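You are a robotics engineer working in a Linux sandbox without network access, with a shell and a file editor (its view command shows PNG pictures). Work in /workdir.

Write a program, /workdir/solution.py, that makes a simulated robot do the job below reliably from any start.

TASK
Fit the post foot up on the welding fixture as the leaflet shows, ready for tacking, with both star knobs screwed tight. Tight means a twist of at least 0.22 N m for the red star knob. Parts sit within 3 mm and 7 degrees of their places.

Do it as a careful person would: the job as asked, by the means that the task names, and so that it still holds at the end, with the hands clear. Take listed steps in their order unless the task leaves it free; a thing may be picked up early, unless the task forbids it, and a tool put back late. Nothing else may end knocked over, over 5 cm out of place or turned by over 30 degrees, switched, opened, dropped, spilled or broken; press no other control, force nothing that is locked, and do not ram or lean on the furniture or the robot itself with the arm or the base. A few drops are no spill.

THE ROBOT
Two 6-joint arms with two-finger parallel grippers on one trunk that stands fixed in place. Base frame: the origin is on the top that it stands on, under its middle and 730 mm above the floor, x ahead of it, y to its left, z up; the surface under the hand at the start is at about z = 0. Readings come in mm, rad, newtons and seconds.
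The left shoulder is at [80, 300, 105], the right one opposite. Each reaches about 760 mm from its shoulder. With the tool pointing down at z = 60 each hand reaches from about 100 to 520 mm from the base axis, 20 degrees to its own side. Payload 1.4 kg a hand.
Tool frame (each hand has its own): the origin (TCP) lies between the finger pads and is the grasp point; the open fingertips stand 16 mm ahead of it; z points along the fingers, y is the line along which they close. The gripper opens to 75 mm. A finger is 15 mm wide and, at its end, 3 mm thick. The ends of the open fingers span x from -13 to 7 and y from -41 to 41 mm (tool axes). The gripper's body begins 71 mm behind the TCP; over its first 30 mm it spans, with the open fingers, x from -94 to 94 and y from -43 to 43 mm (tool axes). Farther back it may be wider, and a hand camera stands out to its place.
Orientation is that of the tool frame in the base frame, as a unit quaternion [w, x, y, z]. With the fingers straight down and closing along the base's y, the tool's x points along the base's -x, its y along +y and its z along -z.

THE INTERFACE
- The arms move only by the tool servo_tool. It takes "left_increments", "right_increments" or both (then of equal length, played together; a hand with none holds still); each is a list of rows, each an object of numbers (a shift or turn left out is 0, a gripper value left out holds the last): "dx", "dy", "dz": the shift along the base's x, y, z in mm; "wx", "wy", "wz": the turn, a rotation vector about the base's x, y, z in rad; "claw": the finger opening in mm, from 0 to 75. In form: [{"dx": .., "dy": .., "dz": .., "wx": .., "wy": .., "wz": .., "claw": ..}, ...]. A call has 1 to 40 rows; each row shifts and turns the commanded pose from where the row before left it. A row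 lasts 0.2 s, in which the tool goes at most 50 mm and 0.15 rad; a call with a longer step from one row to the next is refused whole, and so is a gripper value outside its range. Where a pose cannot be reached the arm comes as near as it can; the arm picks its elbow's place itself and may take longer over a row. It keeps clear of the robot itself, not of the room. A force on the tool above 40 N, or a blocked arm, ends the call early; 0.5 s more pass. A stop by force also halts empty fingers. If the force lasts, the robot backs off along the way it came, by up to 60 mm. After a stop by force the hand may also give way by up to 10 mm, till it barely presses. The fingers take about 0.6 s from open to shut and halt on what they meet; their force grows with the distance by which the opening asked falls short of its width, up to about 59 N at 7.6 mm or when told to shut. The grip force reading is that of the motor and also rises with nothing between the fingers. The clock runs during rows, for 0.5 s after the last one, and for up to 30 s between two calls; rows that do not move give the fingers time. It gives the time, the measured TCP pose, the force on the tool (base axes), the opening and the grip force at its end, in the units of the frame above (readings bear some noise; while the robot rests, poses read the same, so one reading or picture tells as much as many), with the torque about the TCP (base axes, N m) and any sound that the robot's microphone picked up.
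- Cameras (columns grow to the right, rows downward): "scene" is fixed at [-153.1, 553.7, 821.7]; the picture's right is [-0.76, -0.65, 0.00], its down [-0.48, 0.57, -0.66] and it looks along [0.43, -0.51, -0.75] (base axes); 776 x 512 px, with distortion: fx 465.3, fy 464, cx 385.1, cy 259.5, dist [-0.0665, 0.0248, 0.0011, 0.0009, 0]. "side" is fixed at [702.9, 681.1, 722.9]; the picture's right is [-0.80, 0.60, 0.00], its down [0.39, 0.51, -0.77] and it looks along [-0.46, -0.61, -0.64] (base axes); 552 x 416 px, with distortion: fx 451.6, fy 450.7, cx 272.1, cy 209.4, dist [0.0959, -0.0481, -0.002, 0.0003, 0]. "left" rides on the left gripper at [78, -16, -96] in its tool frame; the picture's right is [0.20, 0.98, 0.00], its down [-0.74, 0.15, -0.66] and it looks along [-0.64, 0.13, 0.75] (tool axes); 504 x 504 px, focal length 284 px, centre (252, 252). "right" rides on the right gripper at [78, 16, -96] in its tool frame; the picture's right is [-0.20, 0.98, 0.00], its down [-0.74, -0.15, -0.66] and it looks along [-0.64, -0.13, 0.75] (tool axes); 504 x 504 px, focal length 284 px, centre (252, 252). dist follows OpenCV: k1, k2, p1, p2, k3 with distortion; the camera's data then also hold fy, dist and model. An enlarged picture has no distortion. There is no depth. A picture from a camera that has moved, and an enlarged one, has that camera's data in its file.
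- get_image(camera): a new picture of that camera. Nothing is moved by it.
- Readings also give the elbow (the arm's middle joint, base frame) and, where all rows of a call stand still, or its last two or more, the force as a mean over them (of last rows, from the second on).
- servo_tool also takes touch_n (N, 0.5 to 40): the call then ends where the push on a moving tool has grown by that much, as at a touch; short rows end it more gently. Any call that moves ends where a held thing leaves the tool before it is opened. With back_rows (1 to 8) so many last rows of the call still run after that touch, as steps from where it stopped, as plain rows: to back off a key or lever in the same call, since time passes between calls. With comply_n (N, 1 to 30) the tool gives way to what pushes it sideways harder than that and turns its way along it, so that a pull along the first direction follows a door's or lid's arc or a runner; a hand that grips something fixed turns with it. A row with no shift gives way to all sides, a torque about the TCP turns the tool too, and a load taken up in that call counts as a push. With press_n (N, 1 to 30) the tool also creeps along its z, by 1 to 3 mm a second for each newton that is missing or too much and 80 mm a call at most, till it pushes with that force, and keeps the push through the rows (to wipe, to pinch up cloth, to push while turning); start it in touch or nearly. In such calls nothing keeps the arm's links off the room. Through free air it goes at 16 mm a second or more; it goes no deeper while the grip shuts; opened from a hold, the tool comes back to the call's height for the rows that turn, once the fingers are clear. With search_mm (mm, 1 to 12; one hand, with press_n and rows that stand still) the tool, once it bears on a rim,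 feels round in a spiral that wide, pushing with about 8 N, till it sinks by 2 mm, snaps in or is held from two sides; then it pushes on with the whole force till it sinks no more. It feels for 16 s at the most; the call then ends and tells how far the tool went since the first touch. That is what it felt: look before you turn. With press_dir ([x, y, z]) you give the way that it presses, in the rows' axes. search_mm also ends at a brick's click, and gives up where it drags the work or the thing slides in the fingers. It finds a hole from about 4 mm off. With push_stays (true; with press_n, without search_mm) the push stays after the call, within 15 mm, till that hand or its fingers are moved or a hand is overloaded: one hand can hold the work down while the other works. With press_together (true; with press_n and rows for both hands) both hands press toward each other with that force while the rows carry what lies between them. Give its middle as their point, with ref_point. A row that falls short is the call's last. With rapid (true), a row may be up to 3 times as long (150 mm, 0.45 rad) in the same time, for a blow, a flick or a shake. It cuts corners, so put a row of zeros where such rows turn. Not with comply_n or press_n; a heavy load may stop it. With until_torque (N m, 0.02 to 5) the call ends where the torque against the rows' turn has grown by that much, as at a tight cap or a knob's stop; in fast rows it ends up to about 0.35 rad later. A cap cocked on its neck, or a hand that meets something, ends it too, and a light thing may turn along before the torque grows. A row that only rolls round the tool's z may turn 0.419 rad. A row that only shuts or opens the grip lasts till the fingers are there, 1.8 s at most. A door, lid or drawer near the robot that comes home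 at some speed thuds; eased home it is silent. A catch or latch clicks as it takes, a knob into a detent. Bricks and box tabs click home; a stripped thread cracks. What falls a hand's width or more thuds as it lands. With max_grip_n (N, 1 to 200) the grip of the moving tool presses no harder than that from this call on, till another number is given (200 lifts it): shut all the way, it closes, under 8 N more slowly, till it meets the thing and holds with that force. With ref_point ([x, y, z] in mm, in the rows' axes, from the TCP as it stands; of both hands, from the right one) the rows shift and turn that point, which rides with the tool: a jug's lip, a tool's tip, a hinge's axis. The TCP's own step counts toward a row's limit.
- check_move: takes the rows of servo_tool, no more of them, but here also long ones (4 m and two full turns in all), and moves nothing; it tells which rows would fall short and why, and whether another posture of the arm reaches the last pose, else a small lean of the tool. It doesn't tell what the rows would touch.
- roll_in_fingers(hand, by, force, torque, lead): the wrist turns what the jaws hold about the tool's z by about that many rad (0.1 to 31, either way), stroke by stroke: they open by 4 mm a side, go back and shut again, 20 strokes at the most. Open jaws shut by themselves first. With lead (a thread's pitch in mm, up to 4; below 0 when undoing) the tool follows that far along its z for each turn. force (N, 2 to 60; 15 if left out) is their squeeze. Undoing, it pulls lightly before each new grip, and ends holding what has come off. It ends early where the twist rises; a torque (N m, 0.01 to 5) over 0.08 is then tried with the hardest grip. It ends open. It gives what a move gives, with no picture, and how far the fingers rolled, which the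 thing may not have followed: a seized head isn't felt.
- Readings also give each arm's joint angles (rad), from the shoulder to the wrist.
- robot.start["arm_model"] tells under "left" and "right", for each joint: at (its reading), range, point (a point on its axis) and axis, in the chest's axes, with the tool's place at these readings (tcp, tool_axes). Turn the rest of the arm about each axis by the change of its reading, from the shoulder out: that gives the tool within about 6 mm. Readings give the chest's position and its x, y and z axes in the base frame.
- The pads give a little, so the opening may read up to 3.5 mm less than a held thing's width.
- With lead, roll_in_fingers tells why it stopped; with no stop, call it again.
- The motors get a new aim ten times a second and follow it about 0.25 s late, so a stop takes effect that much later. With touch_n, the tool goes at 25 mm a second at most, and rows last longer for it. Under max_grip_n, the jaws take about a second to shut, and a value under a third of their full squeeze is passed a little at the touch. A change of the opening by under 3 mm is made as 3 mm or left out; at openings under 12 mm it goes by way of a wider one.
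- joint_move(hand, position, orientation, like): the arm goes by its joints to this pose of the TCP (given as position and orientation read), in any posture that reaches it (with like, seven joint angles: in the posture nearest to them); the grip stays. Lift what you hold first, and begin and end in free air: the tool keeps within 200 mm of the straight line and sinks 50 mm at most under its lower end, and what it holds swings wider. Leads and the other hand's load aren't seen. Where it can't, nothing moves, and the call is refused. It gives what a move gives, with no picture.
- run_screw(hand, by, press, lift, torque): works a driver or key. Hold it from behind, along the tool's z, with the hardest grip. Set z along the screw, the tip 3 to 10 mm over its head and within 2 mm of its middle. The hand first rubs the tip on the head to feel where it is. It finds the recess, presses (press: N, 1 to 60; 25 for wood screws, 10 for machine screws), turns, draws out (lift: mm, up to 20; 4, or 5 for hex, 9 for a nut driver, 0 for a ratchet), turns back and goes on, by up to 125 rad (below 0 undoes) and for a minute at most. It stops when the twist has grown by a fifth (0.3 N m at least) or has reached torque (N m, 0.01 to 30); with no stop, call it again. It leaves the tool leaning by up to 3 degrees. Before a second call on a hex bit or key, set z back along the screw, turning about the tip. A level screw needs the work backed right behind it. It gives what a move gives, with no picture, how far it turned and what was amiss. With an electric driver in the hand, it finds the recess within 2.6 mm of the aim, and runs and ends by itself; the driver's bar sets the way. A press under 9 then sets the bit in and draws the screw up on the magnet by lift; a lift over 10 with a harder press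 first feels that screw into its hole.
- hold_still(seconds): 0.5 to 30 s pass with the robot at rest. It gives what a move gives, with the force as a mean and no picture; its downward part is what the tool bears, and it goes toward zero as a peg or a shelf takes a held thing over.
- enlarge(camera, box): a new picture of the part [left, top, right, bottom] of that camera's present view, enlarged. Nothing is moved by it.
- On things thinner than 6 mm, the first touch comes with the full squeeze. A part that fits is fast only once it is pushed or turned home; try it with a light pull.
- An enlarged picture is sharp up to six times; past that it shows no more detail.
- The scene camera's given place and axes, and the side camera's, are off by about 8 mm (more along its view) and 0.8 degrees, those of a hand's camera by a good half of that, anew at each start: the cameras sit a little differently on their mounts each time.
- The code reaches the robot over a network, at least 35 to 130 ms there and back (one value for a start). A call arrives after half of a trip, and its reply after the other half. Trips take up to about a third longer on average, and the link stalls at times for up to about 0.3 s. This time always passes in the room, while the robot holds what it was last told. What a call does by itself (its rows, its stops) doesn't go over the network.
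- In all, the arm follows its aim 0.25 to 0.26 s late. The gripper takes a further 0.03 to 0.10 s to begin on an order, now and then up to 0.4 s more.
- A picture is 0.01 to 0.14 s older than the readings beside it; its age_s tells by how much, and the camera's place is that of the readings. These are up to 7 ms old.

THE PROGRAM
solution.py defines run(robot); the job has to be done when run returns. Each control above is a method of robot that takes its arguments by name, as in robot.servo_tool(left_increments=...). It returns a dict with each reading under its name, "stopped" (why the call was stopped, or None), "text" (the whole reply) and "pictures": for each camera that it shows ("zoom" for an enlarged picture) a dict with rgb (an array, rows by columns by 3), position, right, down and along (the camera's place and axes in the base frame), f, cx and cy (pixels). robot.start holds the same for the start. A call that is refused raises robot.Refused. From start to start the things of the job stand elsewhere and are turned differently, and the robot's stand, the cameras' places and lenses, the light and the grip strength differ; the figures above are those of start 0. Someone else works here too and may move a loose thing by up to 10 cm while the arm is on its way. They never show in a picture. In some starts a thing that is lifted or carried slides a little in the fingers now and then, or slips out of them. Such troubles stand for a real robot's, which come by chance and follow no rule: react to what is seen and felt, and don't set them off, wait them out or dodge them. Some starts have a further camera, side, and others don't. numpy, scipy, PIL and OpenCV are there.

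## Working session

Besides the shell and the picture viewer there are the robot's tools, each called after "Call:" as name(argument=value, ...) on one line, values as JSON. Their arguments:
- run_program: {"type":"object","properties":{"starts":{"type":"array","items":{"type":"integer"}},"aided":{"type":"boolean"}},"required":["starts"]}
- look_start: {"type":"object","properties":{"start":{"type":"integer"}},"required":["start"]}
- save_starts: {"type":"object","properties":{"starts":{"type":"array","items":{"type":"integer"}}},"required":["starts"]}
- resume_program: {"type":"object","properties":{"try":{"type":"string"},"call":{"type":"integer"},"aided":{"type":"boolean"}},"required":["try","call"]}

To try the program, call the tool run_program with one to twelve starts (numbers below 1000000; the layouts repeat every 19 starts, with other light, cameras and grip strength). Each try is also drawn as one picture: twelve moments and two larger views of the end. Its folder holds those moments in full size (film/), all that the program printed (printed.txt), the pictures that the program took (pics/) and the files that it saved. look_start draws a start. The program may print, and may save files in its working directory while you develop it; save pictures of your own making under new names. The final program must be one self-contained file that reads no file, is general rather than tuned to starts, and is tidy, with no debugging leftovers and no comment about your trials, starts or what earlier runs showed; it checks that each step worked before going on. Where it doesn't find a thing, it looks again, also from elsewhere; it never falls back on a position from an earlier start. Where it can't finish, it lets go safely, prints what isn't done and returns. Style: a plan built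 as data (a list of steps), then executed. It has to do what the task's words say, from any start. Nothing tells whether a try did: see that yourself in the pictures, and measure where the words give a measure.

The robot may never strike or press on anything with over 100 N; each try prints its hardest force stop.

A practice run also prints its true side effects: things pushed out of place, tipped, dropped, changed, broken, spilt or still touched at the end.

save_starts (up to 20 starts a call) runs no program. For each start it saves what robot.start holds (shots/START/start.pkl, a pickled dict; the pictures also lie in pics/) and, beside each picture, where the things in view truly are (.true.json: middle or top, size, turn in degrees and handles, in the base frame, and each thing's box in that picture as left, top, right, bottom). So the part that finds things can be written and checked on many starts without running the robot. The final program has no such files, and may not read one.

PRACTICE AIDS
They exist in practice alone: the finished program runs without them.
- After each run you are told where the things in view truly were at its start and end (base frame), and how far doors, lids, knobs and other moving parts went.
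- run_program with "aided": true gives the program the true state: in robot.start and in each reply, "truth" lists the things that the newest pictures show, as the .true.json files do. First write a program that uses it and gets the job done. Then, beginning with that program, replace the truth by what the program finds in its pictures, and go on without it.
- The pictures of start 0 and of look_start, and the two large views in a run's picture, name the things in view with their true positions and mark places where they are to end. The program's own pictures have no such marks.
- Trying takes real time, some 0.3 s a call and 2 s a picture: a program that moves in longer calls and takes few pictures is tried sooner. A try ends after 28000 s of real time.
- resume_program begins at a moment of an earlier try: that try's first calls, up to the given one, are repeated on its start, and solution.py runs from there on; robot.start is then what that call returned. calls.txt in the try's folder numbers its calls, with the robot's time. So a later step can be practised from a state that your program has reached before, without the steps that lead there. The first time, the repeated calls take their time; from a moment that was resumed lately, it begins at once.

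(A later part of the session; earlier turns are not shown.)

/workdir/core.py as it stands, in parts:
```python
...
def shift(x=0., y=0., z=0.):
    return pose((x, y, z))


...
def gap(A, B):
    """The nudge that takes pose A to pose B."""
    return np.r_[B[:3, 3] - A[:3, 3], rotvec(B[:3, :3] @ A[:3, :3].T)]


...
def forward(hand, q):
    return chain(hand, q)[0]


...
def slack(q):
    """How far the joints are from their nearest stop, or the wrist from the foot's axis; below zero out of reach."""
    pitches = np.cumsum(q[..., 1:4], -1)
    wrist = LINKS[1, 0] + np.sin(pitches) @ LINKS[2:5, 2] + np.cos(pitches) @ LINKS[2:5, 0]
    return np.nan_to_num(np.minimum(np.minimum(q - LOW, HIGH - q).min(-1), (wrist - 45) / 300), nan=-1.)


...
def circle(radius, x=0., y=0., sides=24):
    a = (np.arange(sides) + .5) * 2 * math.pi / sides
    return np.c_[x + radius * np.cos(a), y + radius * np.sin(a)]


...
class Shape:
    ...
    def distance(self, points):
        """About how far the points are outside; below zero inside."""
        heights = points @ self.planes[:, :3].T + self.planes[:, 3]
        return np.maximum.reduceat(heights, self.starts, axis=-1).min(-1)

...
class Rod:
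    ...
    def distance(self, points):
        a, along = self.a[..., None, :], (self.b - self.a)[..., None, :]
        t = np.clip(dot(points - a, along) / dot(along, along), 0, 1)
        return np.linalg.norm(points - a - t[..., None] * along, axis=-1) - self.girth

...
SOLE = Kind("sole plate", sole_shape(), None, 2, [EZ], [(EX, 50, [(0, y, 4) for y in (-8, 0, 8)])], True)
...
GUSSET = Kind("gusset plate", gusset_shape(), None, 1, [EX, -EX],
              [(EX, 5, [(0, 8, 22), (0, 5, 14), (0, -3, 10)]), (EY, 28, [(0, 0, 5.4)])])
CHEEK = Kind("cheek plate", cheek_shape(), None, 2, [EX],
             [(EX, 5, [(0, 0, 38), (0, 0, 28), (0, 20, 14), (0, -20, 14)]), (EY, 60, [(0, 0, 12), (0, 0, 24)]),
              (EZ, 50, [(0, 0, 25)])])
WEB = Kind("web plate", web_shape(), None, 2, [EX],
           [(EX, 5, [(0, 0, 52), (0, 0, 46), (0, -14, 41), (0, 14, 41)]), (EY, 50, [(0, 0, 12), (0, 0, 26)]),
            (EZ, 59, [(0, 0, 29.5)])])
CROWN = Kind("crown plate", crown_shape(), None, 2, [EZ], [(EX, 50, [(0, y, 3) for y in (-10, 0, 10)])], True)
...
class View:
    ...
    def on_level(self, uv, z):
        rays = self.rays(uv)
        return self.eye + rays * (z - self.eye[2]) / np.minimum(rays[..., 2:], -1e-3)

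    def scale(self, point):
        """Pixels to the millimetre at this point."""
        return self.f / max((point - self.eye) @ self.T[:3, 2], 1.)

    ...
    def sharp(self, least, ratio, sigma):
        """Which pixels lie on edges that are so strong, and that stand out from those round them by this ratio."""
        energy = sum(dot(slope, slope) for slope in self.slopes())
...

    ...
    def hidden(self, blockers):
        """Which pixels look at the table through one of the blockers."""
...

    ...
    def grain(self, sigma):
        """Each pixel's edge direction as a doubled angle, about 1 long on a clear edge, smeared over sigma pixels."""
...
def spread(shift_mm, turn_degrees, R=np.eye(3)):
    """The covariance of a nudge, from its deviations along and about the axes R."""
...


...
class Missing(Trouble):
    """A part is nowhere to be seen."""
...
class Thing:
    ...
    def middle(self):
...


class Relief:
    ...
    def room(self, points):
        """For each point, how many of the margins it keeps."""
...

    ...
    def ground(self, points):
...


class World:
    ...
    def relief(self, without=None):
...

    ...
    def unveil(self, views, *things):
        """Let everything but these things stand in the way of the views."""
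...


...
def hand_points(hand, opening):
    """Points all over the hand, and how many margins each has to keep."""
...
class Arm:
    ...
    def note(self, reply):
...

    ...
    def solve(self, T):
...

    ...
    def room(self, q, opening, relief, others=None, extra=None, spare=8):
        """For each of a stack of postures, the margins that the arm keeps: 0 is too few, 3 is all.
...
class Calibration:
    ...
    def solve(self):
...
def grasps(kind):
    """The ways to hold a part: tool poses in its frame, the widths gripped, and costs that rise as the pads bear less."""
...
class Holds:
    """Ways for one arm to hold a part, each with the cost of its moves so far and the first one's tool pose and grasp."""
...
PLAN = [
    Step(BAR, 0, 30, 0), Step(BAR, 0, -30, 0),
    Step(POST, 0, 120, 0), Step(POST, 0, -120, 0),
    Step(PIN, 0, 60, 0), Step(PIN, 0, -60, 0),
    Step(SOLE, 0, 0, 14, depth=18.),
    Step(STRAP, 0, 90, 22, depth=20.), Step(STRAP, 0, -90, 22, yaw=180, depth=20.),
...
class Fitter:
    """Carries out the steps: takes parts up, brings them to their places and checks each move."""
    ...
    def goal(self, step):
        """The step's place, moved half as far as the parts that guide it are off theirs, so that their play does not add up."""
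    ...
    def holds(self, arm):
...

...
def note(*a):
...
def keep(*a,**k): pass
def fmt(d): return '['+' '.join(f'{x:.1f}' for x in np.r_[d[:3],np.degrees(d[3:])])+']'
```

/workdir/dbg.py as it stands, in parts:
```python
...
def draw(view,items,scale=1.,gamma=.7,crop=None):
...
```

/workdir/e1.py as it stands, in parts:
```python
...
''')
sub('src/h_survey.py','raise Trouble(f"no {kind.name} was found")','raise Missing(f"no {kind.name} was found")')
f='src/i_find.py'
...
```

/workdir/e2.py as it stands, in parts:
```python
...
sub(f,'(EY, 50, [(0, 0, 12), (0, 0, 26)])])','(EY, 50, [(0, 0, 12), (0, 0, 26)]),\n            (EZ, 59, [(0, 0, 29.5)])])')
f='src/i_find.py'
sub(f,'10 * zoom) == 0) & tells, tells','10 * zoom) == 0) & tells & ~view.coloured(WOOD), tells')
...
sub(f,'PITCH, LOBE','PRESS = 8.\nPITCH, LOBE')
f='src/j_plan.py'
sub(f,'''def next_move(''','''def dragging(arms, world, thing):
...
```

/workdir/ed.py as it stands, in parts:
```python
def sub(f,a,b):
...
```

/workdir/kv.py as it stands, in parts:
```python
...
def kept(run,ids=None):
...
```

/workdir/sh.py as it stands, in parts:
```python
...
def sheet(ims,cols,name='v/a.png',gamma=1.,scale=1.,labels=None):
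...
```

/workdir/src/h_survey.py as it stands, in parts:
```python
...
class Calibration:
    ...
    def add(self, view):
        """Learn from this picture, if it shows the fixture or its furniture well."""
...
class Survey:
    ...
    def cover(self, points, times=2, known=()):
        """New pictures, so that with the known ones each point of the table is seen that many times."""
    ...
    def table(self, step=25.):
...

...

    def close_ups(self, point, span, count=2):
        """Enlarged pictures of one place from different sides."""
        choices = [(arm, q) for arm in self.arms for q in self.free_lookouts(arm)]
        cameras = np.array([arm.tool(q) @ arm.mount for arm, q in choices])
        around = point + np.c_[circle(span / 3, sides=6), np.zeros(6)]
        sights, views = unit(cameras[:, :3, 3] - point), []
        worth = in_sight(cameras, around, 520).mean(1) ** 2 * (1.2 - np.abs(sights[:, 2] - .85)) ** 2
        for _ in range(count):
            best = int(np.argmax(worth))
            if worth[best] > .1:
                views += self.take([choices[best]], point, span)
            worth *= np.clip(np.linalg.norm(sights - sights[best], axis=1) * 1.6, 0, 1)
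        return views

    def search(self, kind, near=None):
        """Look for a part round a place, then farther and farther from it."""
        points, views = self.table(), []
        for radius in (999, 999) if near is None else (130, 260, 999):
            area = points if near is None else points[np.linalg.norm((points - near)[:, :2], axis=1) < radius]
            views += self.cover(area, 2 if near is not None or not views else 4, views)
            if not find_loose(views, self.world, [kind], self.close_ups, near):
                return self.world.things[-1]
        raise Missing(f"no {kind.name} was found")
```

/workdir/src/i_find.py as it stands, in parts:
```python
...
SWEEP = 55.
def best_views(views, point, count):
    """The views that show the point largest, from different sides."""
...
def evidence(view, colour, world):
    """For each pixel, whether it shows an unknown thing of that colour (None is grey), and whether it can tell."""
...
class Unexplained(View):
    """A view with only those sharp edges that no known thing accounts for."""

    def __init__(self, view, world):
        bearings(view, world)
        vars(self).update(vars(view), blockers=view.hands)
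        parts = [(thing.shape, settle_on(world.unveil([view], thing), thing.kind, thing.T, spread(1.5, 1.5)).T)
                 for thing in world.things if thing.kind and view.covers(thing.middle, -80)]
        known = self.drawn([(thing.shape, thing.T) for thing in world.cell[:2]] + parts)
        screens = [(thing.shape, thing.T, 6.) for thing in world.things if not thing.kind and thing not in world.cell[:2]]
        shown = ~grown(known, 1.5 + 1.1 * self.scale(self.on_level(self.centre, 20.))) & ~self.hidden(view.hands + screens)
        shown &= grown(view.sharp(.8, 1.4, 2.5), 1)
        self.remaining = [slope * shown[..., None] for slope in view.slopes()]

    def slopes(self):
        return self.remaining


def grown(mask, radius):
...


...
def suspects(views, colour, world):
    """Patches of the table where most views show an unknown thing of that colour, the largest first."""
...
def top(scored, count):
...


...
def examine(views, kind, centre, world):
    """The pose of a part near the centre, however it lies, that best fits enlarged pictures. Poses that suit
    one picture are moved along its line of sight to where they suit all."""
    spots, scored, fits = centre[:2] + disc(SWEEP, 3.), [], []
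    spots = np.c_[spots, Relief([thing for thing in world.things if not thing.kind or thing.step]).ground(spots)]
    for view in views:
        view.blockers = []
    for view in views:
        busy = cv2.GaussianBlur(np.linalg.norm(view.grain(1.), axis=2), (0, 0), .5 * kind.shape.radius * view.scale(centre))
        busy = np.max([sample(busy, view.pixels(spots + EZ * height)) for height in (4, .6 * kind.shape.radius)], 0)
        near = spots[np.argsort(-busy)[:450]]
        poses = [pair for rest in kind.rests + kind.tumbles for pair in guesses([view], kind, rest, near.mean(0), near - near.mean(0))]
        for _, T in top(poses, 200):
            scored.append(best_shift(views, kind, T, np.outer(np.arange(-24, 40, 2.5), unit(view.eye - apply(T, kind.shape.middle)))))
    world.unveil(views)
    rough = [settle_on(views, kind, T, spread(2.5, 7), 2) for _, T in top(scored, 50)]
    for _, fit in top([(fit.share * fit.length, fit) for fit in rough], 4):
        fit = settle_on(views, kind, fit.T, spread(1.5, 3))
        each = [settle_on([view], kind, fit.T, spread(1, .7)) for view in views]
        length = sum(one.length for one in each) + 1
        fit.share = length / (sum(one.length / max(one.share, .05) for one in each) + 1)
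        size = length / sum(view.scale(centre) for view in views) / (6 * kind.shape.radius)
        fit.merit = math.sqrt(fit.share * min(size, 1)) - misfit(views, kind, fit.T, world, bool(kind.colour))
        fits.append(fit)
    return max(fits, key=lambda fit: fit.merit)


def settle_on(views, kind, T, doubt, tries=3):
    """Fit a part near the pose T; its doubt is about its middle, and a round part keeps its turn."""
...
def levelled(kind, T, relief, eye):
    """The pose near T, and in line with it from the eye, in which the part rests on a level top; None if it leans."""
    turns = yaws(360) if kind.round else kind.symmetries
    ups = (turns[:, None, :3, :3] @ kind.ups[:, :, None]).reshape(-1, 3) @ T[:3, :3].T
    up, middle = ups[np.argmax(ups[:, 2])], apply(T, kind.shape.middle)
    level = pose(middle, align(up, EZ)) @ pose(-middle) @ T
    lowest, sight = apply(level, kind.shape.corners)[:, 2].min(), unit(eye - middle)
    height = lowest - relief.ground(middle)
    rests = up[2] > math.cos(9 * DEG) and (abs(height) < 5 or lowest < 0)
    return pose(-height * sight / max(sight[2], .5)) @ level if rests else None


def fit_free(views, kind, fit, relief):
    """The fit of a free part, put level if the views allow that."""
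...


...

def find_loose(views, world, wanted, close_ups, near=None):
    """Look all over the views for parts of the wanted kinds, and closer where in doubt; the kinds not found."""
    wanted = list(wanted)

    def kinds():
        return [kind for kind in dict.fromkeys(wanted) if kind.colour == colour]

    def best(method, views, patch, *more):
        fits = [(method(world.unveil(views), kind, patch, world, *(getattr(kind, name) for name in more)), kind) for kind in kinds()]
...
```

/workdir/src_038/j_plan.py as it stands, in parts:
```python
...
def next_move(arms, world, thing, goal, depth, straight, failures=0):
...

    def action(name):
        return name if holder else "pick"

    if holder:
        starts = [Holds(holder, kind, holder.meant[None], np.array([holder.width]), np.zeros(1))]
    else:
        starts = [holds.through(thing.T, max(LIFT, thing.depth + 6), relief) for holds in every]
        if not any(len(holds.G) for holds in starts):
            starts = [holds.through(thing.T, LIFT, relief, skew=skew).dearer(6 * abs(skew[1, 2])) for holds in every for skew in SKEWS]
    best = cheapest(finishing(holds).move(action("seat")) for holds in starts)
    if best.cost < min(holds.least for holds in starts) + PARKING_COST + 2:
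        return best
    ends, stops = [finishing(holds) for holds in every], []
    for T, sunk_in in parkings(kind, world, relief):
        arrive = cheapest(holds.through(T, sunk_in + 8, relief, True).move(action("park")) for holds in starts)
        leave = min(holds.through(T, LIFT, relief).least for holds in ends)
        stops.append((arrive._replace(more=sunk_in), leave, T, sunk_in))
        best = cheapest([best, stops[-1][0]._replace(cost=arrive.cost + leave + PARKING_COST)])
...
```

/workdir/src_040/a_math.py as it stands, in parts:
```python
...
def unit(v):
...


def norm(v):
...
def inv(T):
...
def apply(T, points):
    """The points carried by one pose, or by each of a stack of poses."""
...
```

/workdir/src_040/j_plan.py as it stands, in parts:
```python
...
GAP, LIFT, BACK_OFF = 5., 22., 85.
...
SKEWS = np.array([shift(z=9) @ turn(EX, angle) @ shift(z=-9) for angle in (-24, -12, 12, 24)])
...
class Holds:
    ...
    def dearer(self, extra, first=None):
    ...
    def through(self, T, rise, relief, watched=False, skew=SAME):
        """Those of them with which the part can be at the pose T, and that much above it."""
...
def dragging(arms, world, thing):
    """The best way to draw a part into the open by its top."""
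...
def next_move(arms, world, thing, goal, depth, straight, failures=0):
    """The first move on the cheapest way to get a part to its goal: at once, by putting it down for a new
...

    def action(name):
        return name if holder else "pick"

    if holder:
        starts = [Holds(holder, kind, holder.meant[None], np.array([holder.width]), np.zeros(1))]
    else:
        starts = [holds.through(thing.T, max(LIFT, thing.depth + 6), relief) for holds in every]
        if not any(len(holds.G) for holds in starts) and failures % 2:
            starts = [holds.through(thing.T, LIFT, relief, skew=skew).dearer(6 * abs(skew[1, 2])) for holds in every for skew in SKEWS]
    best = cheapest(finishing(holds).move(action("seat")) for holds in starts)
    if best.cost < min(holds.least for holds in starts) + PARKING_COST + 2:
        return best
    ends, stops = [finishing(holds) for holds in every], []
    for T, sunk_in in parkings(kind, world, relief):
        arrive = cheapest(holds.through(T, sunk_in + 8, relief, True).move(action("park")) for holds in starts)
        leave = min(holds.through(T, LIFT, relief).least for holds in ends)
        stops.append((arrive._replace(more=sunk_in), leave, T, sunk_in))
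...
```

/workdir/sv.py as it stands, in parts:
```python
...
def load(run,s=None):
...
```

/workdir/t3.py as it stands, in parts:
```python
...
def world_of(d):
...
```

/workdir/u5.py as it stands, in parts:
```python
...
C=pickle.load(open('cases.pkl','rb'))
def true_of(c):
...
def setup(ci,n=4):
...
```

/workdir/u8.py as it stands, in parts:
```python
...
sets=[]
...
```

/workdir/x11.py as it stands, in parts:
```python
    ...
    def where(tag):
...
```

```bash
cd /workdir && python3 - <<'E'
from ed import sub
f='src/i_find.py'
sub(f,'each = [settle_on([view], kind, fit.T, spread(1, .7)) for view in views]','each = [settle_on([view], kind, fit.T, spread(2, 1.2)) for view in views]')
sub(f,'(abs(height) < 5 or lowest < 0)','(-5 < height < 8 or lowest < 0)')
s=open(f).read()
a=s.index('def find_loose(')
s=s[:a]+'''def find_loose(views, world, wanted, close_ups, within=None, places=()):
    """Look all over the views for parts of the wanted kinds, then closer where in doubt and at the places;
    the kinds not found. Patches have to be within a (point, radius), if one is given."""
    wanted = list(wanted)

    def kinds():
        return [kind for kind in dict.fromkeys(wanted) if kind.colour == colour]

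    def best(method, views, where):
        return max(((method(world.unveil(views), kind, where, world), kind) for kind in kinds()), key=lambda pair: pair[0].merit)

    def accept(views, count, fit, kind):
        views = best_views(world.unveil(views), apply(fit.T, kind.shape.middle), count) or views
        fit = fit_free(views, kind, settle_on(views, kind, fit.T, spread(1.5, 2)), world.relief())
        thing = world.add(kind.shape, fit.T, kind)
        thing.depth = min(max(world.relief(thing).ground(thing.middle) - apply(fit.T, kind.skin)[:, 2].min(), 0), 56)
        wanted.remove(kind)
        note("found", kind.name, thing.middle.round(), thing.T[2, 2].round(2))

    def look_closer(centre):
        closer = close_ups(centre, 2 * max(kind.shape.radius for kind in kinds()) + 2 * SWEEP)
        for view in closer if colour else ():
            view.odd = evidence(view, colour, world)
        if len(closer) > 1:
            fit, kind = best(examine, [Unexplained(view, world) for view in closer], centre)
            note("closer", "all", kind.name, centre.round(), round(fit.share, 2), round(fit.merit, 2))
            if fit.merit > .5:
                accept(closer, 1, fit, kind)
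            keep(closer, [(kind.shape, fit.T)], patch=centre[None])

    def remoteness(patch):
        return norm((patch.mean(0) - within[0])[:2]) if within else 0

    for colour in dict.fromkeys(kind.colour for kind in sorted(wanted, key=lambda kind: not kind.colour)):
        patches, doubtful = [patch for patch in suspects(views, colour, world) if not within or remoteness(patch) < within[1]], []
        patches.sort(key=lambda patch: (remoteness(patch) + 20) * (1 + (patch[0, 0] < 30)) / len(patch) ** .3)
        patches = patches[:14]
        while patches and kinds():
            patch = patches.pop(0)
            fit, kind = best(identify, views, patch)
            note("patch", len(patch), patch.mean(0).round(), kind.name.split()[-1], round(fit.merit, 2))
            if fit.merit > (.5 if colour else .7):
                accept(views, 3, fit, kind)
            elif fit.merit > (.3 if colour else .5):
                look_closer(apply(fit.T, kind.shape.middle))
            else:
                doubtful.append((fit.merit, patch.mean(0)))
            rest = patch[world.things[-1].shape.distance(apply(inv(world.things[-1].T), patch)) > 12]
            patches += [rest] * (20 < len(rest) < len(patch))
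        centres = []
        for centre in [*places] + [centre for _, centre in top(doubtful, 4)]:
            if kinds() and all(norm((centre - other)[:2]) > .65 * SWEEP for other in centres):
                look_closer(centre)
                centres.append(centre)
    return wanted
'''
open(f,'w').write(s)
f='src/h_survey.py'
sub(f,'def close_ups(self, point, span, count=2):','def close_ups(self, point, span, count=3):')
s=open(f).read()
a=s.index('    def search(self')
s=s[:a]+'''    def search(self, kind, *trail):
        """Look for a part along its trail, which is where it was last and where it came from, then farther and farther off."""
        points, views, stages = self.table(), [], [(None, (), 2), (None, (), 4)]
        if trail:
            last, back = trail[0], (trail[-1] - trail[0]) * [1, 1, 0]
            along = [last + unit(back) * min(way, norm(back)) for way in (0, 60, 120)]
            around = last + np.c_[circle(85, sides=6), np.zeros(6)]
            stages = [((last, 150), along, 2), ((last, 280), around, 2), (None, (), 3)]
        for within, places, times in stages:
            area = points[np.linalg.norm((points - within[0])[:, :2], axis=1) < within[1]] if within else points
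            views += self.cover(area, times, views)
            places = [np.r_[place[:2], self.world.relief().ground(place) / 2 + 12] for place in places]
            if not find_loose(views, self.world, [kind], self.close_ups, within, places):
                return self.world.things[-1]
        raise Missing(f"no {kind.name} was found")
'''
open(f,'w').write(s)
E
grep -n "def unit" -A4 src/a_math.py; python3 build.py z; sed -i 's/^sel=.*/sel=[4,14,20,29,7,44,45,54,55,56,57,58,26,60,71,72,73,75,83,85,92,93][int(sys.argv[1])::2]/' u9.py; export OMP_NUM_THREADS=1 OPENBLAS_NUM_THREADS=1; (python3 u9.py 0 v/a.png > a.out 2>&1 &  python3 u9.py 1 v/b.png > b.out 2>&1; wait); sort -n a.out b.out
```

```text
21:def unit(v):
22-    v = np.asarray(v, float)
23-    return v / np.maximum(np.linalg.norm(v, axis=-1, keepdims=True), 1e-12)
24-
25-
4 034_start11  bar old 0.83 0.82 new 0.65 0.55 t11 <<< [115. 143.   6.] 1.0 found rest bar [114. 142.   8.] 1.0; 
7 034_start15 pipe old 0.71 0.26 new 0.25 0.18 t4
14 034_start2 pipe old 0.79 0.76 new 0.42 0.47 t5 <<< [ 500. -173.   43.] 1.0 found socket pipe [ 500. -172.   43.] 1.0; 
20 034_start4 pipe old 0.83 0.87 new 0.50 0.54 t5 <<< [465. 106.  44.] 1.0 found socket pipe [465. 105.  43.] 1.0; 
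26 034_start4 late old 0.42 0.25 new 0.29 -0.13 t14
29 034_start5  bar old 0.87 0.91 new 0.73 0.76 t12 <<< [93. 22. 19.] 1.0 found rest bar [90. 21. 10.] 1.0; 
44 037_start12 pipe old 0.91 0.42 new 0.21 -0.04 t5
45 037_start12 pipe old 0.24 -0.25 new 0.25 0.19 t4
54 037_start17  bar old 0.4 0.32 new 0.48 -0.38 t10
55 037_start17  bar old 0.73 0.26 new 0.21 0.01 t11
56 037_start17  bar old 0.36 -0.1 new 0.14 0.15 t10
57 037_start17  bar old 0.49 -0.1 new 0.28 0.12 t9
58 037_start17  bar old 0.4 0.13 new 0.27 0.03 t10
60 037_start17  bar old 0.77 0.5 new 0.42 -0.19 t10 <<< [622.  -8.  19.] 0.65 found rest bar [598. -14.  31.] 0.69; 
71 039_start27 pipe old 0.28 -0.01 new 0.19 0.18 t6
72 039_start27 pipe old 0.58 0.23 new 0.22 0.16 t5
73 039_start27 pipe old 0.5 0.11 new 0.18 0.18 t4
75 039_start27 pipe old 0.63 0.12 new 0.26 -0.51 t5
83 039_start27 pipe old 0.59 0.44 new 0.12 0.04 t4
85 039_start27 pipe old 0.89 0.4 new 0.32 0.24 t5
92 039_start27 pipe old 0.82 0.27 new 0.28 0.23 t4
93 039_start27 pipe old 0.86 0.37 new 0.30 0.24 t5
```

```bash
cd /workdir && cat > u10.py <<'E'
from u8 import *
ims=[]
for n in (14,20,4):
    run,i,j,name,old,found=sets[n]; kind=KINDS[name]
    V=kept(run,[i,j]); d=V[0].d; w=world_of(d); was=w.things.pop()
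    for v in V:
        T0=v.T; m=Unexplained(v,w); print(fmt(gap(T0,v.T))); g=np.linalg.norm(m.grain(1.),axis=2); im=(255*(v.rgb/255.)**.7*.7).astype(np.uint8); im[...,1]=np.clip(im[...,1]+g*200,0,255)
        ims.append(cv2.resize(im,(300,300),interpolation=cv2.INTER_AREA))
sheet(ims,6)
E
python3 u10.py
```

```text
[0. 0. 0. 0. 0. 0.]
[0. 0. 0. 0. 0. 0.]
[ 0.19  0.    0.07 -0.08 -0.08  0.23]
[ 0.07 -0.    0.01  0.02 -0.03 -0.19]
[ 0.44 -0.    0.85  0.   -0.    0.17]
[0. 0. 0. 0. 0. 0.]
```

View /workdir/v/a.png

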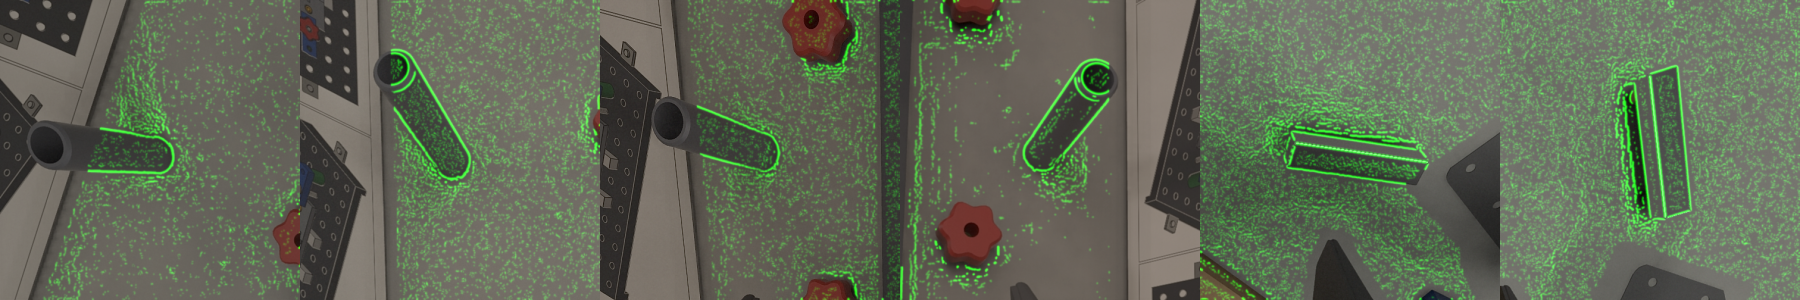

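```bash
cd /workdir && python3 - <<'E'
from ed import sub
f='src/i_find.py'
sub(f,'''    """A view with only those sharp edges that no known thing accounts for."""''','''    """A view with only those sharp edges that no known thing accounts for; the leaflet's drawings draw no guess."""''')
sub(f,'''        shown = ~grown(known, 1.5 + 1.1 * self.scale(self.on_level(self.centre, 20.))) & ~self.hidden(view.hands + screens)
        shown &= grown(view.sharp(.8, 1.4, 2.5), 1)
        self.remaining = [slope * shown[..., None] for slope in view.slopes()]

    def slopes(self):
        return self.remaining
''','''        shown = grown(view.sharp(.8, 1.4, 2.5), 1) & ~grown(known, 1.5 + 1.1 * self.scale(self.on_level(self.centre, 20.)))
        self.remaining = [slope * shown[..., None] for slope in view.slopes()]
        self.open = ~self.hidden(view.hands + screens)[..., None]

    def slopes(self):
        return self.remaining

    @functools.lru_cache(8)
    def grain(self, sigma):
        return super().grain(sigma) * self.open
''')
f='src/j_plan.py'
sub(f,'''        if not any(len(holds.G) for holds in starts) and failures % 2:
            starts = [holds.through(thing.T, LIFT, relief, skew=skew).dearer(6 * abs(skew[1, 2])) for holds in every for skew in SKEWS]''',
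'''        if not any(len(holds.G) for holds in starts):
            starts = [holds.dearer(np.where((holds.width * abs(skew[1, 2]) < 7) | (failures % 2 == 1), 6 * abs(skew[1, 2]), np.inf))
                      .through(thing.T, LIFT, relief, skew=skew) for holds in every for skew in SKEWS]''')
E
python3 build.py z; sed -i 's/^sel=.*/sel=[14,20,60,44,45,7][int(sys.argv[1])::2]/' u9.py; export OMP_NUM_THREADS=1 OPENBLAS_NUM_THREADS=1; (python3 u9.py 0 v/a.png > a.out 2>&1 &  python3 u9.py 1 v/b.png > b.out 2>&1; wait); sort -n a.out b.out
cat > u11.py <<'E'
# find + plan for the dropped cases
from u5 import *
import os
cv2.setNumThreads(1)
def found(ci):
    fn=f'/tmp/case{ci}.pkl'; S=setup(ci,3)
    if not S or len(S[0])<2: return None
    V,w,kind,p=S
    if os.path.exists(fn): T,merit=pickle.load(open(fn,'rb'))
    else:
        f=examine([Unexplained(v,w) for v in V],kind,p+[12,-10,0],w); merit=f.merit
        vs=best_views(w.unveil(V),apply(f.T,kind.shape.middle),1)
        T=fit_free(vs,kind,settle_on(vs,kind,f.T,spread(1.5,2)),w.relief()).T; pickle.dump((T,merit),open(fn,'wb'))
    for t in w.things:
        if t.kind in (CHEEK,WEB,GUSSET) and not t.step: t.depth=12.
    t=w.add(kind.shape,T,kind); t.depth=min(max(w.relief(t).ground(t.middle)-apply(T,kind.skin)[:,2].min(),0),56)
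    arms=[V[0].arm,V[0].arm.other]; arms.sort(key=lambda a:a.hand); w.unseen=60
    for a in arms: a.world=w; a.q=a.home; a.command=forward(a.hand,a.home)
    return V,w,arms,t,merit
if __name__=='__main__':
  for ci in eval(sys.argv[1]):
    if true_of(C[ci]) is None: continue
    R=found(ci)
    if not R: continue
    V,w,arms,t,merit=R; step=PLAN[C[ci]['step']]; f=Fitter(arms,w,None); out=[]
    for fails in (0,1):
        m=next_move(arms,w,t,f.goal(step),step.depth,False,fails); out.append(f'{m.arm.hand[0]}{m.cost:.1f} w{m.width}')
        if np.isfinite(m.cost): break
    else:
        d=dragging(arms,w,t); out.append(f'drag {d.cost:.1f} {d.more}')
    print(ci,t.name[:5],'merit %.2f'%merit,'normal z %.2f'%abs(t.T[2,2 if t.kind in (SOLE,CROWN) else 0]),'z %.0f depth %.0f'%(t.middle[2],t.depth),*out,flush=True)
E
rm -f /tmp/case*.pkl; (python3 u11.py "[0,2,4,8,16,18,24,32,40,42,44,46]" > a.out 2>&1 &  python3 u11.py "[1,3,5,7,11,15,17,19,27,31,39,43]" > b.out 2>&1; wait); sort -n a.out b.out
```

```text
    H=max(i.shape[0] for i in ims);W=max(i.shape[1] for i in ims); rows=-(-len(ims)//cols)
    sheet(ims,6,name=sys.argv[2],labels=lab,scale=.8)
    ~~~~~^^^^^^^^^^^^^^^^^^^^^^^^^^^^^^^^^^^^^^^^^^^^
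  File "/workdir/sh.py", line 7, in sheet
  File "/workdir/u9.py", line 16, in <module>
Traceback (most recent call last):
ValueError: max() iterable argument is empty
7 034_start15 pipe old 0.71 0.26 new 0.33 0.29 t5
14 034_start2 pipe old 0.79 0.76 new 0.73 0.85 t5
20 034_start4 pipe old 0.83 0.87 new 0.76 0.86 t5
44 037_start12 pipe old 0.91 0.42 new 0.29 0.23 t5
45 037_start12 pipe old 0.24 -0.25 new 0.25 0.19 t4
60 037_start17  bar old 0.77 0.5 new 0.38 -0.23 t11 <<< [618.  -7.  17.] -0.82 found rest bar [598. -14.  31.] 0.69; 
0 sole  merit 0.70 normal z 0.87 z 15 depth 56 linf wNone linf wNone drag inf None
1 gusse merit 0.75 normal z 0.02 z 14 depth 1 r23.1 w5
2 gusse merit 0.77 normal z 0.01 z 12 depth 2 r19.4 w5
3 cheek merit 0.80 normal z 0.01 z 39 depth 8 r1.1 w5
4 cheek merit 0.83 normal z 0.01 z 39 depth 8 r1.2 w5
5 gusse merit 0.73 normal z 1.00 z 18 depth 3 linf wNone linf wNone drag inf None
7 cheek merit 0.86 normal z 1.00 z 21 depth 0 r13.7 w60
8 cheek merit 0.81 normal z 0.24 z 39 depth 7 l1.0 w5
11 web p merit 0.76 normal z 0.00 z 40 depth 3 r14.0 w5
15 gusse merit 0.60 normal z 0.00 z 29 depth 8 r1.1 w5
16 cheek merit 0.80 normal z 0.95 z 12 depth 2 r14.2 w60
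17 cheek merit 0.75 normal z 0.25 z 40 depth 7 r1.2 w5
18 cheek merit 0.85 normal z 0.93 z 11 depth 2 r14.2 w60
19 web p merit 0.77 normal z 0.01 z 35 depth 13 r1.4 w50
24 gusse merit 0.74 normal z 1.00 z 2 depth 0 linf wNone linf wNone drag 4.7 [17.67766953 17.67766953  0.        ]
27 cheek merit 0.68 normal z 0.19 z 36 depth 0 r12.3 w5
31 gusse merit 0.63 normal z 0.10 z 16 depth 3 linf wNone linf wNone drag inf None
32 gusse merit 0.65 normal z 0.10 z 18 depth 2 r18.0 w5
39 cheek merit 0.84 normal z 0.90 z 37 depth 2 r7.2 w60
40 web p merit 0.86 normal z 0.95 z 9 depth 3 r14.5 w50
42 gusse merit 0.68 normal z 0.87 z 14 depth 0 r15.4 w28
43 cheek merit 0.68 normal z 0.24 z 39 depth 8 r1.8 w5
44 cheek merit 0.83 normal z 0.24 z 39 depth 7 r1.4 w5
46 web p merit 0.76 normal z 0.02 z 46 depth 1 r1.7 w50
```

```bash
cd /workdir && cat > u12.py <<'E'
from u11 import *
ims=[]
for ci in (0,5,24,31):
    V,w,arms,t,merit=found(ci); kind=t.kind; relief=w.relief(t); G,width,cost=grasps(kind)
    print(ci,t.middle.round(),'local',apply(inv(w.fixture),t.middle).round(),'axes z',t.T[2,:3].round(2),'low',apply(t.T,kind.skin)[:,2].min().round(1),'depth',t.depth,[(x.name,x.middle.round()) for x in w.things if x.kind and x is not t and norm(x.middle-t.middle)<90])
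    for dz in (0,1.5,3):
      for a in arms:
        h=Holds(a,kind,G,width,cost).through(shift(z=dz)@t.T,22,relief); print('  dz',dz,a.hand,len(h.G),np.unique(h.width),end=';')
      print()
    ims+=[cv2.resize(draw(v,[(x.shape,x.T) for x in w.things if x.kind and norm(x.middle-t.middle)<90]),(336,336),interpolation=cv2.INTER_AREA) for v in w.unveil(V,*w.things)[:2]]
sheet(ims,4)
E
python3 u12.py
```

```text
0 [407. -61.  15.] local [101.   5.  -9.] axes z [ 0.49 -0.    0.87] low -0.4 depth 56 [('star knob', array([453., -17.,  11.])), ('socket pipe', array([403., -64.,  42.]))]
  dz 0 left 0 [];  dz 0 right 0 [];
  dz 1.5 left 0 [];  dz 1.5 right 0 [];
  dz 3 left 0 [];  dz 3 right 1 [50];
5 [ 290. -225.   18.] local [  40. -414.   -6.] axes z [-1.   -0.03  0.03] low 14.7 depth 3.3448023813489662 [('crown plate', array([ 366., -204.,   17.])), ('gusset plate', array([ 217., -228.,   31.])), ('web plate', array([ 272., -156.,   35.]))]
  dz 0 left 0 [];  dz 0 right 0 [];
  dz 1.5 left 0 [];  dz 1.5 right 0 [];
  dz 3 left 0 [];  dz 3 right 0 [];
24 [ 375. -296.    2.] local [  65. -335.  -22.] axes z [ 1. -0.  0.] low -0.0 depth 0.0050671526361711905 [('crown plate', array([ 417., -351.,   17.])), ('web plate', array([ 332., -305.,   35.]))]
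  dz 0 left 0 [];  dz 0 right 0 [];
  dz 1.5 left 0 [];  dz 1.5 right 0 [];
  dz 3 left 0 [];  dz 3 right 0 [];
31 [ 373. -223.   16.] local [  62. -264.   -8.] axes z [-0.1  -0.53  0.84] low -3.1 depth 3.105861100688621 [('cheek plate', array([ 334., -226.,   39.]))]
  dz 0 left 0 [];  dz 0 right 36 [5];
  dz 1.5 left 0 [];  dz 1.5 right 40 [5];
  dz 3 left 0 [];  dz 3 right 43 [5];
```

View /workdir/v/a.png

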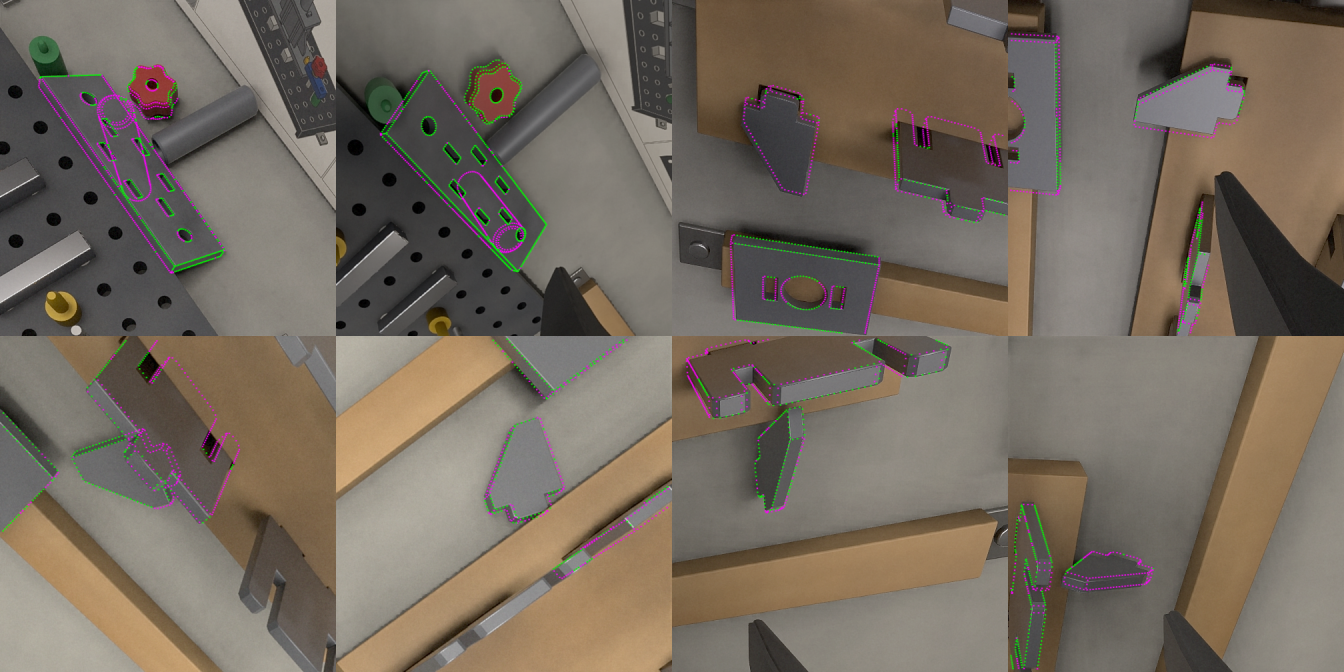

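```bash
cd /workdir && cat > u13.py <<'E'
from u11 import *
G,width,cost=grasps(GUSSET)
for g,wd,c in zip(G,width,cost):
    if wd==28 and abs(g[0,2])>.9: print(g[:3,3].round(1),g[:3,2].round(2),g[:3,1].round(),round(c,1),'tip',np.abs(apply(g,[(6,0,14),(-6.4,0,14)])[:,0]*0+apply(g,[(6,0,14),(-6.4,0,14)])[:,0]*np.sign(g[0,2])).round(1))
V,w,arms,t,merit=found(5); relief=w.relief(t); a=arms[1]
for dz in (0,2,3,4):
  tools=shift(z=dz)@t.T@G; ok=(width==28)&(tools[:,2,2]<-.9); q=a.solve(tools[ok]); P,needed=hand_points('right',38)
  k=relief.room(apply(tools[ok],P)); print(dz,[(round(s,2),int(n)) for s,n in zip(slack(q),(k<needed).sum(1))]); print(apply(tools[ok],P)[k<needed][:4].round(1))
V,w,arms,t,merit=found(31); relief=w.relief(t); a=arms[1]
h=Holds(a,GUSSET,G,width,cost).through(t.T,22,relief); print([(g[:3,3].round(),g[:3,2].round(1)) for g in h.G[::4]])
E
python3 u13.py
```

```text
[9.4 0.  8.8] [-0.94  0.   -0.34] [0. 1. 0.] 2.1 tip [5.8 1.6]
[5.6 0.  7.5] [-0.94  0.   -0.34] [0. 1. 0.] 2.1 tip [9.6 5.3]
[0.9 0.  5.7] [-0.94  0.   -0.34] [0. 1. 0.] 2.2 tip [14.3 10. ]
[9.8 0.  7.1] [-0.98  0.   -0.17] [0. 1. 0.] 2.1 tip [5.  2.8]
[5.9 0.  6.4] [-0.98  0.   -0.17] [0. 1. 0.] 2.1 tip [8.9 6.8]
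[1.  0.  5.6] [-0.98  0.   -0.17] [0. 1. 0.] 2.0 tip [13.8 11.7]
[13.   0.   5.4] [-1.  0. -0.] [0. 1. 0.] 2.2 tip [1. 1.]
[10.   0.   5.4] [-1.  0. -0.] [0. 1. 0.] 2.2 tip [4. 4.]
[6.  0.  5.4] [-1.  0. -0.] [0. 1. 0.] 2.2 tip [8. 8.]
[1.  0.  5.4] [-1.  0. -0.] [0. 1. 0.] 1.8 tip [13. 13.]
[12.8  0.   3.1] [-0.98  0.    0.17] [0. 1. 0.] 2.2 tip [0.1 2.1]
[9.8 0.  3.7] [-0.98  0.    0.17] [0. 1. 0.] 2.1 tip [2.9 5.1]
[5.9 0.  4.4] [-0.98  0.    0.17] [0. 1. 0.] 2.1 tip [6.8 9. ]
[1.  0.  5.2] [-0.98  0.    0.17] [0. 1. 0.] 2.0 tip [11.8 13.9]
[12.2  0.   1. ] [-0.94  0.    0.34] [0. 1. 0.] 2.5 tip [1.1 3.1]
[9.4 0.  2. ] [-0.94  0.    0.34] [0. 1. 0.] 2.1 tip [1.7 5.9]
[5.6 0.  3.3] [-0.94  0.    0.34] [0. 1. 0.] 2.1 tip [5.5 9.7]
[0.9 0.  5.1] [-0.94  0.    0.34] [0. 1. 0.] 2.2 tip [10.2 14.4]
[-12.2   0.    1. ] [0.94 0.   0.34] [0. 1. 0.] 2.5 tip [3.  1.2]
[-9.4  0.   2. ] [0.94 0.   0.34] [0. 1. 0.] 2.1 tip [5.8 1.6]
[-5.6  0.   3.3] [0.94 0.   0.34] [0. 1. 0.] 2.1 tip [9.6 5.3]
[-0.9  0.   5.1] [0.94 0.   0.34] [0. 1. 0.] 2.2 tip [14.3 10. ]
[-12.8   0.    3.1] [0.98 0.   0.17] [0. 1. 0.] 2.2 tip [2.  0.1]
[-9.8  0.   3.7] [0.98 0.   0.17] [0. 1. 0.] 2.1 tip [5.  2.8]
[-5.9  0.   4.4] [0.98 0.   0.17] [0. 1. 0.] 2.1 tip [8.9 6.8]
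[-1.   0.   5.2] [0.98 0.   0.17] [0. 1. 0.] 2.0 tip [13.8 11.7]
[-13.    0.    5.4] [1. 0. 0.] [0. 1. 0.] 2.2 tip [1. 1.]
[-10.    0.    5.4] [1. 0. 0.] [0. 1. 0.] 2.2 tip [4. 4.]
[-6.   0.   5.4] [1. 0. 0.] [0. 1. 0.] 2.2 tip [8. 8.]
[-1.   0.   5.4] [1. 0. 0.] [0. 1. 0.] 1.8 tip [13. 13.]
[-9.8  0.   7.1] [ 0.98  0.   -0.17] [0. 1. 0.] 2.1 tip [2.9 5.1]
[-5.9  0.   6.4] [ 0.98  0.   -0.17] [0. 1. 0.] 2.1 tip [6.8 9. ]
[-1.   0.   5.6] [ 0.98  0.   -0.17] [0. 1. 0.] 2.0 tip [11.8 13.9]
[-9.4  0.   8.8] [ 0.94  0.   -0.34] [0. 1. 0.] 2.1 tip [1.7 5.9]
[-5.6  0.   7.5] [ 0.94  0.   -0.34] [0. 1. 0.] 2.1 tip [5.5 9.7]
[-0.9  0.   5.7] [ 0.94  0.   -0.34] [0. 1. 0.] 2.2 tip [10.2 14.4]
[9.4 0.  8.8] [-0.94  0.   -0.34] [-0. -1. -0.] 2.1 tip [1.7 5.9]
[5.6 0.  7.5] [-0.94  0.   -0.34] [-0. -1. -0.] 2.1 tip [5.5 9.7]
[0.9 0.  5.7] [-0.94  0.   -0.34] [-0. -1. -0.] 2.2 tip [10.2 14.4]
[9.8 0.  7.1] [-0.98  0.   -0.17] [-0. -1. -0.] 2.1 tip [2.9 5.1]
[5.9 0.  6.4] [-0.98  0.   -0.17] [-0. -1. -0.] 2.1 tip [6.8 9. ]
[1.  0.  5.6] [-0.98  0.   -0.17] [-0. -1. -0.] 2.0 tip [11.8 13.9]
[13.   0.   5.4] [-1.  0. -0.] [-0. -1. -0.] 2.2 tip [1. 1.]
[10.   0.   5.4] [-1.  0. -0.] [-0. -1. -0.] 2.2 tip [4. 4.]
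[6.  0.  5.4] [-1.  0. -0.] [-0. -1. -0.] 2.2 tip [8. 8.]
[1.  0.  5.4] [-1.  0. -0.] [-0. -1. -0.] 1.8 tip [13. 13.]
[12.8  0.   3.1] [-0.98  0.    0.17] [-0. -1. -0.] 2.2 tip [2.  0.1]
[9.8 0.  3.7] [-0.98  0.    0.17] [-0. -1. -0.] 2.1 tip [5.  2.8]
[5.9 0.  4.4] [-0.98  0.    0.17] [-0. -1. -0.] 2.1 tip [8.9 6.8]
[1.  0.  5.2] [-0.98  0.    0.17] [-0. -1. -0.] 2.0 tip [13.8 11.7]
[12.2  0.   1. ] [-0.94  0.    0.34] [-0. -1. -0.] 2.5 tip [3.  1.2]
[9.4 0.  2. ] [-0.94  0.    0.34] [-0. -1. -0.] 2.1 tip [5.8 1.6]
[5.6 0.  3.3] [-0.94  0.    0.34] [-0. -1. -0.] 2.1 tip [9.6 5.3]
[0.9 0.  5.1] [-0.94  0.    0.34] [-0. -1. -0.] 2.2 tip [14.3 10. ]
[-12.2   0.    1. ] [0.94 0.   0.34] [-0. -1. -0.] 2.5 tip [1.1 3.1]
[-9.4  0.   2. ] [0.94 0.   0.34] [-0. -1. -0.] 2.1 tip [1.7 5.9]
[-5.6  0.   3.3] [0.94 0.   0.34] [-0. -1. -0.] 2.1 tip [5.5 9.7]
[-0.9  0.   5.1] [0.94 0.   0.34] [-0. -1. -0.] 2.2 tip [10.2 14.4]
[-12.8   0.    3.1] [0.98 0.   0.17] [-0. -1. -0.] 2.2 tip [0.1 2.1]
[-9.8  0.   3.7] [0.98 0.   0.17] [-0. -1. -0.] 2.1 tip [2.9 5.1]
[-5.9  0.   4.4] [0.98 0.   0.17] [-0. -1. -0.] 2.1 tip [6.8 9. ]
[-1.   0.   5.2] [0.98 0.   0.17] [-0. -1. -0.] 2.0 tip [11.8 13.9]
[-13.    0.    5.4] [1. 0. 0.] [-0. -1. -0.] 2.2 tip [1. 1.]
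[-10.    0.    5.4] [1. 0. 0.] [-0. -1. -0.] 2.2 tip [4. 4.]
[-6.   0.   5.4] [1. 0. 0.] [-0. -1. -0.] 2.2 tip [8. 8.]
[-1.   0.   5.4] [1. 0. 0.] [-0. -1. -0.] 1.8 tip [13. 13.]
[-9.8  0.   7.1] [ 0.98  0.   -0.17] [-0. -1. -0.] 2.1 tip [5.  2.8]
[-5.9  0.   6.4] [ 0.98  0.   -0.17] [-0. -1. -0.] 2.1 tip [8.9 6.8]
[-1.   0.   5.6] [ 0.98  0.   -0.17] [-0. -1. -0.] 2.0 tip [13.8 11.7]
[-9.4  0.   8.8] [ 0.94  0.   -0.34] [-0. -1. -0.] 2.1 tip [5.8 1.6]
[-5.6  0.   7.5] [ 0.94  0.   -0.34] [-0. -1. -0.] 2.1 tip [9.6 5.3]
[-0.9  0.   5.7] [ 0.94  0.   -0.34] [-0. -1. -0.] 2.2 tip [14.3 10. ]
0 [(np.float64(0.57), 21), (np.float64(0.57), 28), (np.float64(0.58), 32), (np.float64(0.58), 40), (np.float64(0.67), 23), (np.float64(0.67), 28), (np.float64(0.67), 36), (np.float64(0.68), 42), (np.float64(0.62), 24), (np.float64(0.63), 28), (np.float64(0.65), 36), (np.float64(0.67), 40), (np.float64(0.48), 32), (np.float64(0.49), 36), (np.float64(0.51), 40), (np.float64(0.32), 30), (np.float64(0.34), 34), (np.float64(0.36), 40), (np.float64(-0.54), 29), (np.float64(-0.54), 39), (np.float64(-0.55), 47), (np.float64(-0.56), 61), (np.float64(-0.6), 24), (np.float64(-0.61), 33), (np.float64(-0.61), 41), (np.float64(-0.61), 53), (np.float64(-0.67), 22), (np.float64(-0.67), 30), (np.float64(-0.67), 37), (np.float64(-0.67), 46), (np.float64(-0.73), 28), (np.float64(-0.73), 36), (np.float64(-0.73), 44), (np.float64(-0.79), 26), (np.float64(-0.79), 34), (np.float64(-0.78), 42)]
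[[ 277.6 -206.    14. ]
 [ 277.6 -203.1   13.9]
 [ 289.1 -203.2   18.5]
 [ 289.1 -206.1   18.6]]
2 [(np.float64(0.57), 12), (np.float64(0.57), 21), (np.float64(0.58), 32), (np.float64(0.58), 39), (np.float64(0.67), 12), (np.float64(0.67), 26), (np.float64(0.67), 30), (np.float64(0.68), 38), (np.float64(0.61), 10), (np.float64(0.62), 26), (np.float64(0.64), 32), (np.float64(0.66), 38), (np.float64(0.47), 26), (np.float64(0.49), 32), (np.float64(0.51), 38), (np.float64(0.32), 28), (np.float64(0.33), 34), (np.float64(0.35), 40), (np.float64(-0.54), 18), (np.float64(-0.54), 31), (np.float64(-0.55), 43), (np.float64(-0.56), 56), (np.float64(-0.6), 14), (np.float64(-0.61), 27), (np.float64(-0.61), 37), (np.float64(-0.61), 48), (np.float64(-0.67), 10), (np.float64(-0.67), 26), (np.float64(-0.67), 32), (np.float64(-0.67), 40), (np.float64(-0.73), 26), (np.float64(-0.73), 32), (np.float64(-0.73), 39), (np.float64(-0.79), 24), (np.float64(-0.79), 32), (np.float64(-0.78), 38)]
[[ 277.6 -206.    16. ]
 [ 277.6 -203.1   15.9]
 [ 276.9 -243.8   17.2]
 [ 276.9 -246.7   17.3]]
3 [(np.float64(0.57), 8), (np.float64(0.57), 20), (np.float64(0.58), 30), (np.float64(0.58), 36), (np.float64(0.67), 5), (np.float64(0.67), 22), (np.float64(0.67), 28), (np.float64(0.68), 36), (np.float64(0.61), 1), (np.float64(0.62), 24), (np.float64(0.63), 30), (np.float64(0.66), 38), (np.float64(0.47), 24), (np.float64(0.48), 32), (np.float64(0.5), 38), (np.float64(0.31), 23), (np.float64(0.33), 34), (np.float64(0.35), 40), (np.float64(-0.54), 14), (np.float64(-0.54), 29), (np.float64(-0.55), 43), (np.float64(-0.56), 53), (np.float64(-0.6), 5), (np.float64(-0.61), 24), (np.float64(-0.61), 35), (np.float64(-0.61), 48), (np.float64(-0.67), 1), (np.float64(-0.67), 22), (np.float64(-0.67), 31), (np.float64(-0.67),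 40), (np.float64(-0.73), 22), (np.float64(-0.73), 28), (np.float64(-0.73), 36), (np.float64(-0.79), 21), (np.float64(-0.79), 30), (np.float64(-0.78), 37)]
[[ 277.6 -206.    17. ]
 [ 277.6 -203.1   16.9]
 [ 276.9 -243.8   18.2]
 [ 276.9 -246.7   18.3]]
4 [(np.float64(0.57), 3), (np.float64(0.57), 14), (np.float64(0.58), 26), (np.float64(0.58), 34), (np.float64(0.67), 1), (np.float64(0.67), 17), (np.float64(0.67), 28), (np.float64(0.68), 36), (np.float64(0.6), 0), (np.float64(0.61), 20), (np.float64(0.63), 28), (np.float64(0.65), 36), (np.float64(0.46), 18), (np.float64(0.48), 32), (np.float64(0.5), 38), (np.float64(0.31), 16), (np.float64(0.32), 30), (np.float64(0.34), 38), (np.float64(-0.54), 7), (np.float64(-0.54), 23), (np.float64(-0.55), 39), (np.float64(-0.56), 50), (np.float64(-0.61), 3), (np.float64(-0.61), 19), (np.float64(-0.61), 33), (np.float64(-0.61), 44), (np.float64(-0.67), 0), (np.float64(-0.67), 22), (np.float64(-0.67), 30), (np.float64(-0.67), 40), (np.float64(-0.73), 16), (np.float64(-0.73), 28), (np.float64(-0.73), 36), (np.float64(-0.79), 14), (np.float64(-0.79), 26), (np.float64(-0.78), 34)]
[[ 277.6 -206.    18. ]
 [ 277.6 -203.1   17.9]
 [ 277.6 -204.6   18. ]
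 [ 278.7 -206.1   15.2]]
[(array([ 0.,  2., 38.]), array([ 0. ,  0.3, -0.9])), (array([ 0., -1., 30.]), array([ 0. ,  0.3, -0.9])), (array([ 0., -3., 28.]), array([ 0. ,  0.5, -0.9])), (array([ 0.,  4., 15.]), array([ 0. ,  0.5, -0.9])), (array([ 0.,  1., 19.]), array([ 0. ,  0.6, -0.8])), (array([ 0., -4., 16.]), array([ 0. ,  0.2, -1. ])), (array([ 0., -5., 16.]), array([ 0. ,  0.3, -0.9])), (array([ 0., -8., 19.]), array([ 0. ,  0.5, -0.9])), (array([  0., -11.,  20.]), array([ 0. ,  0.6, -0.8]))]
```

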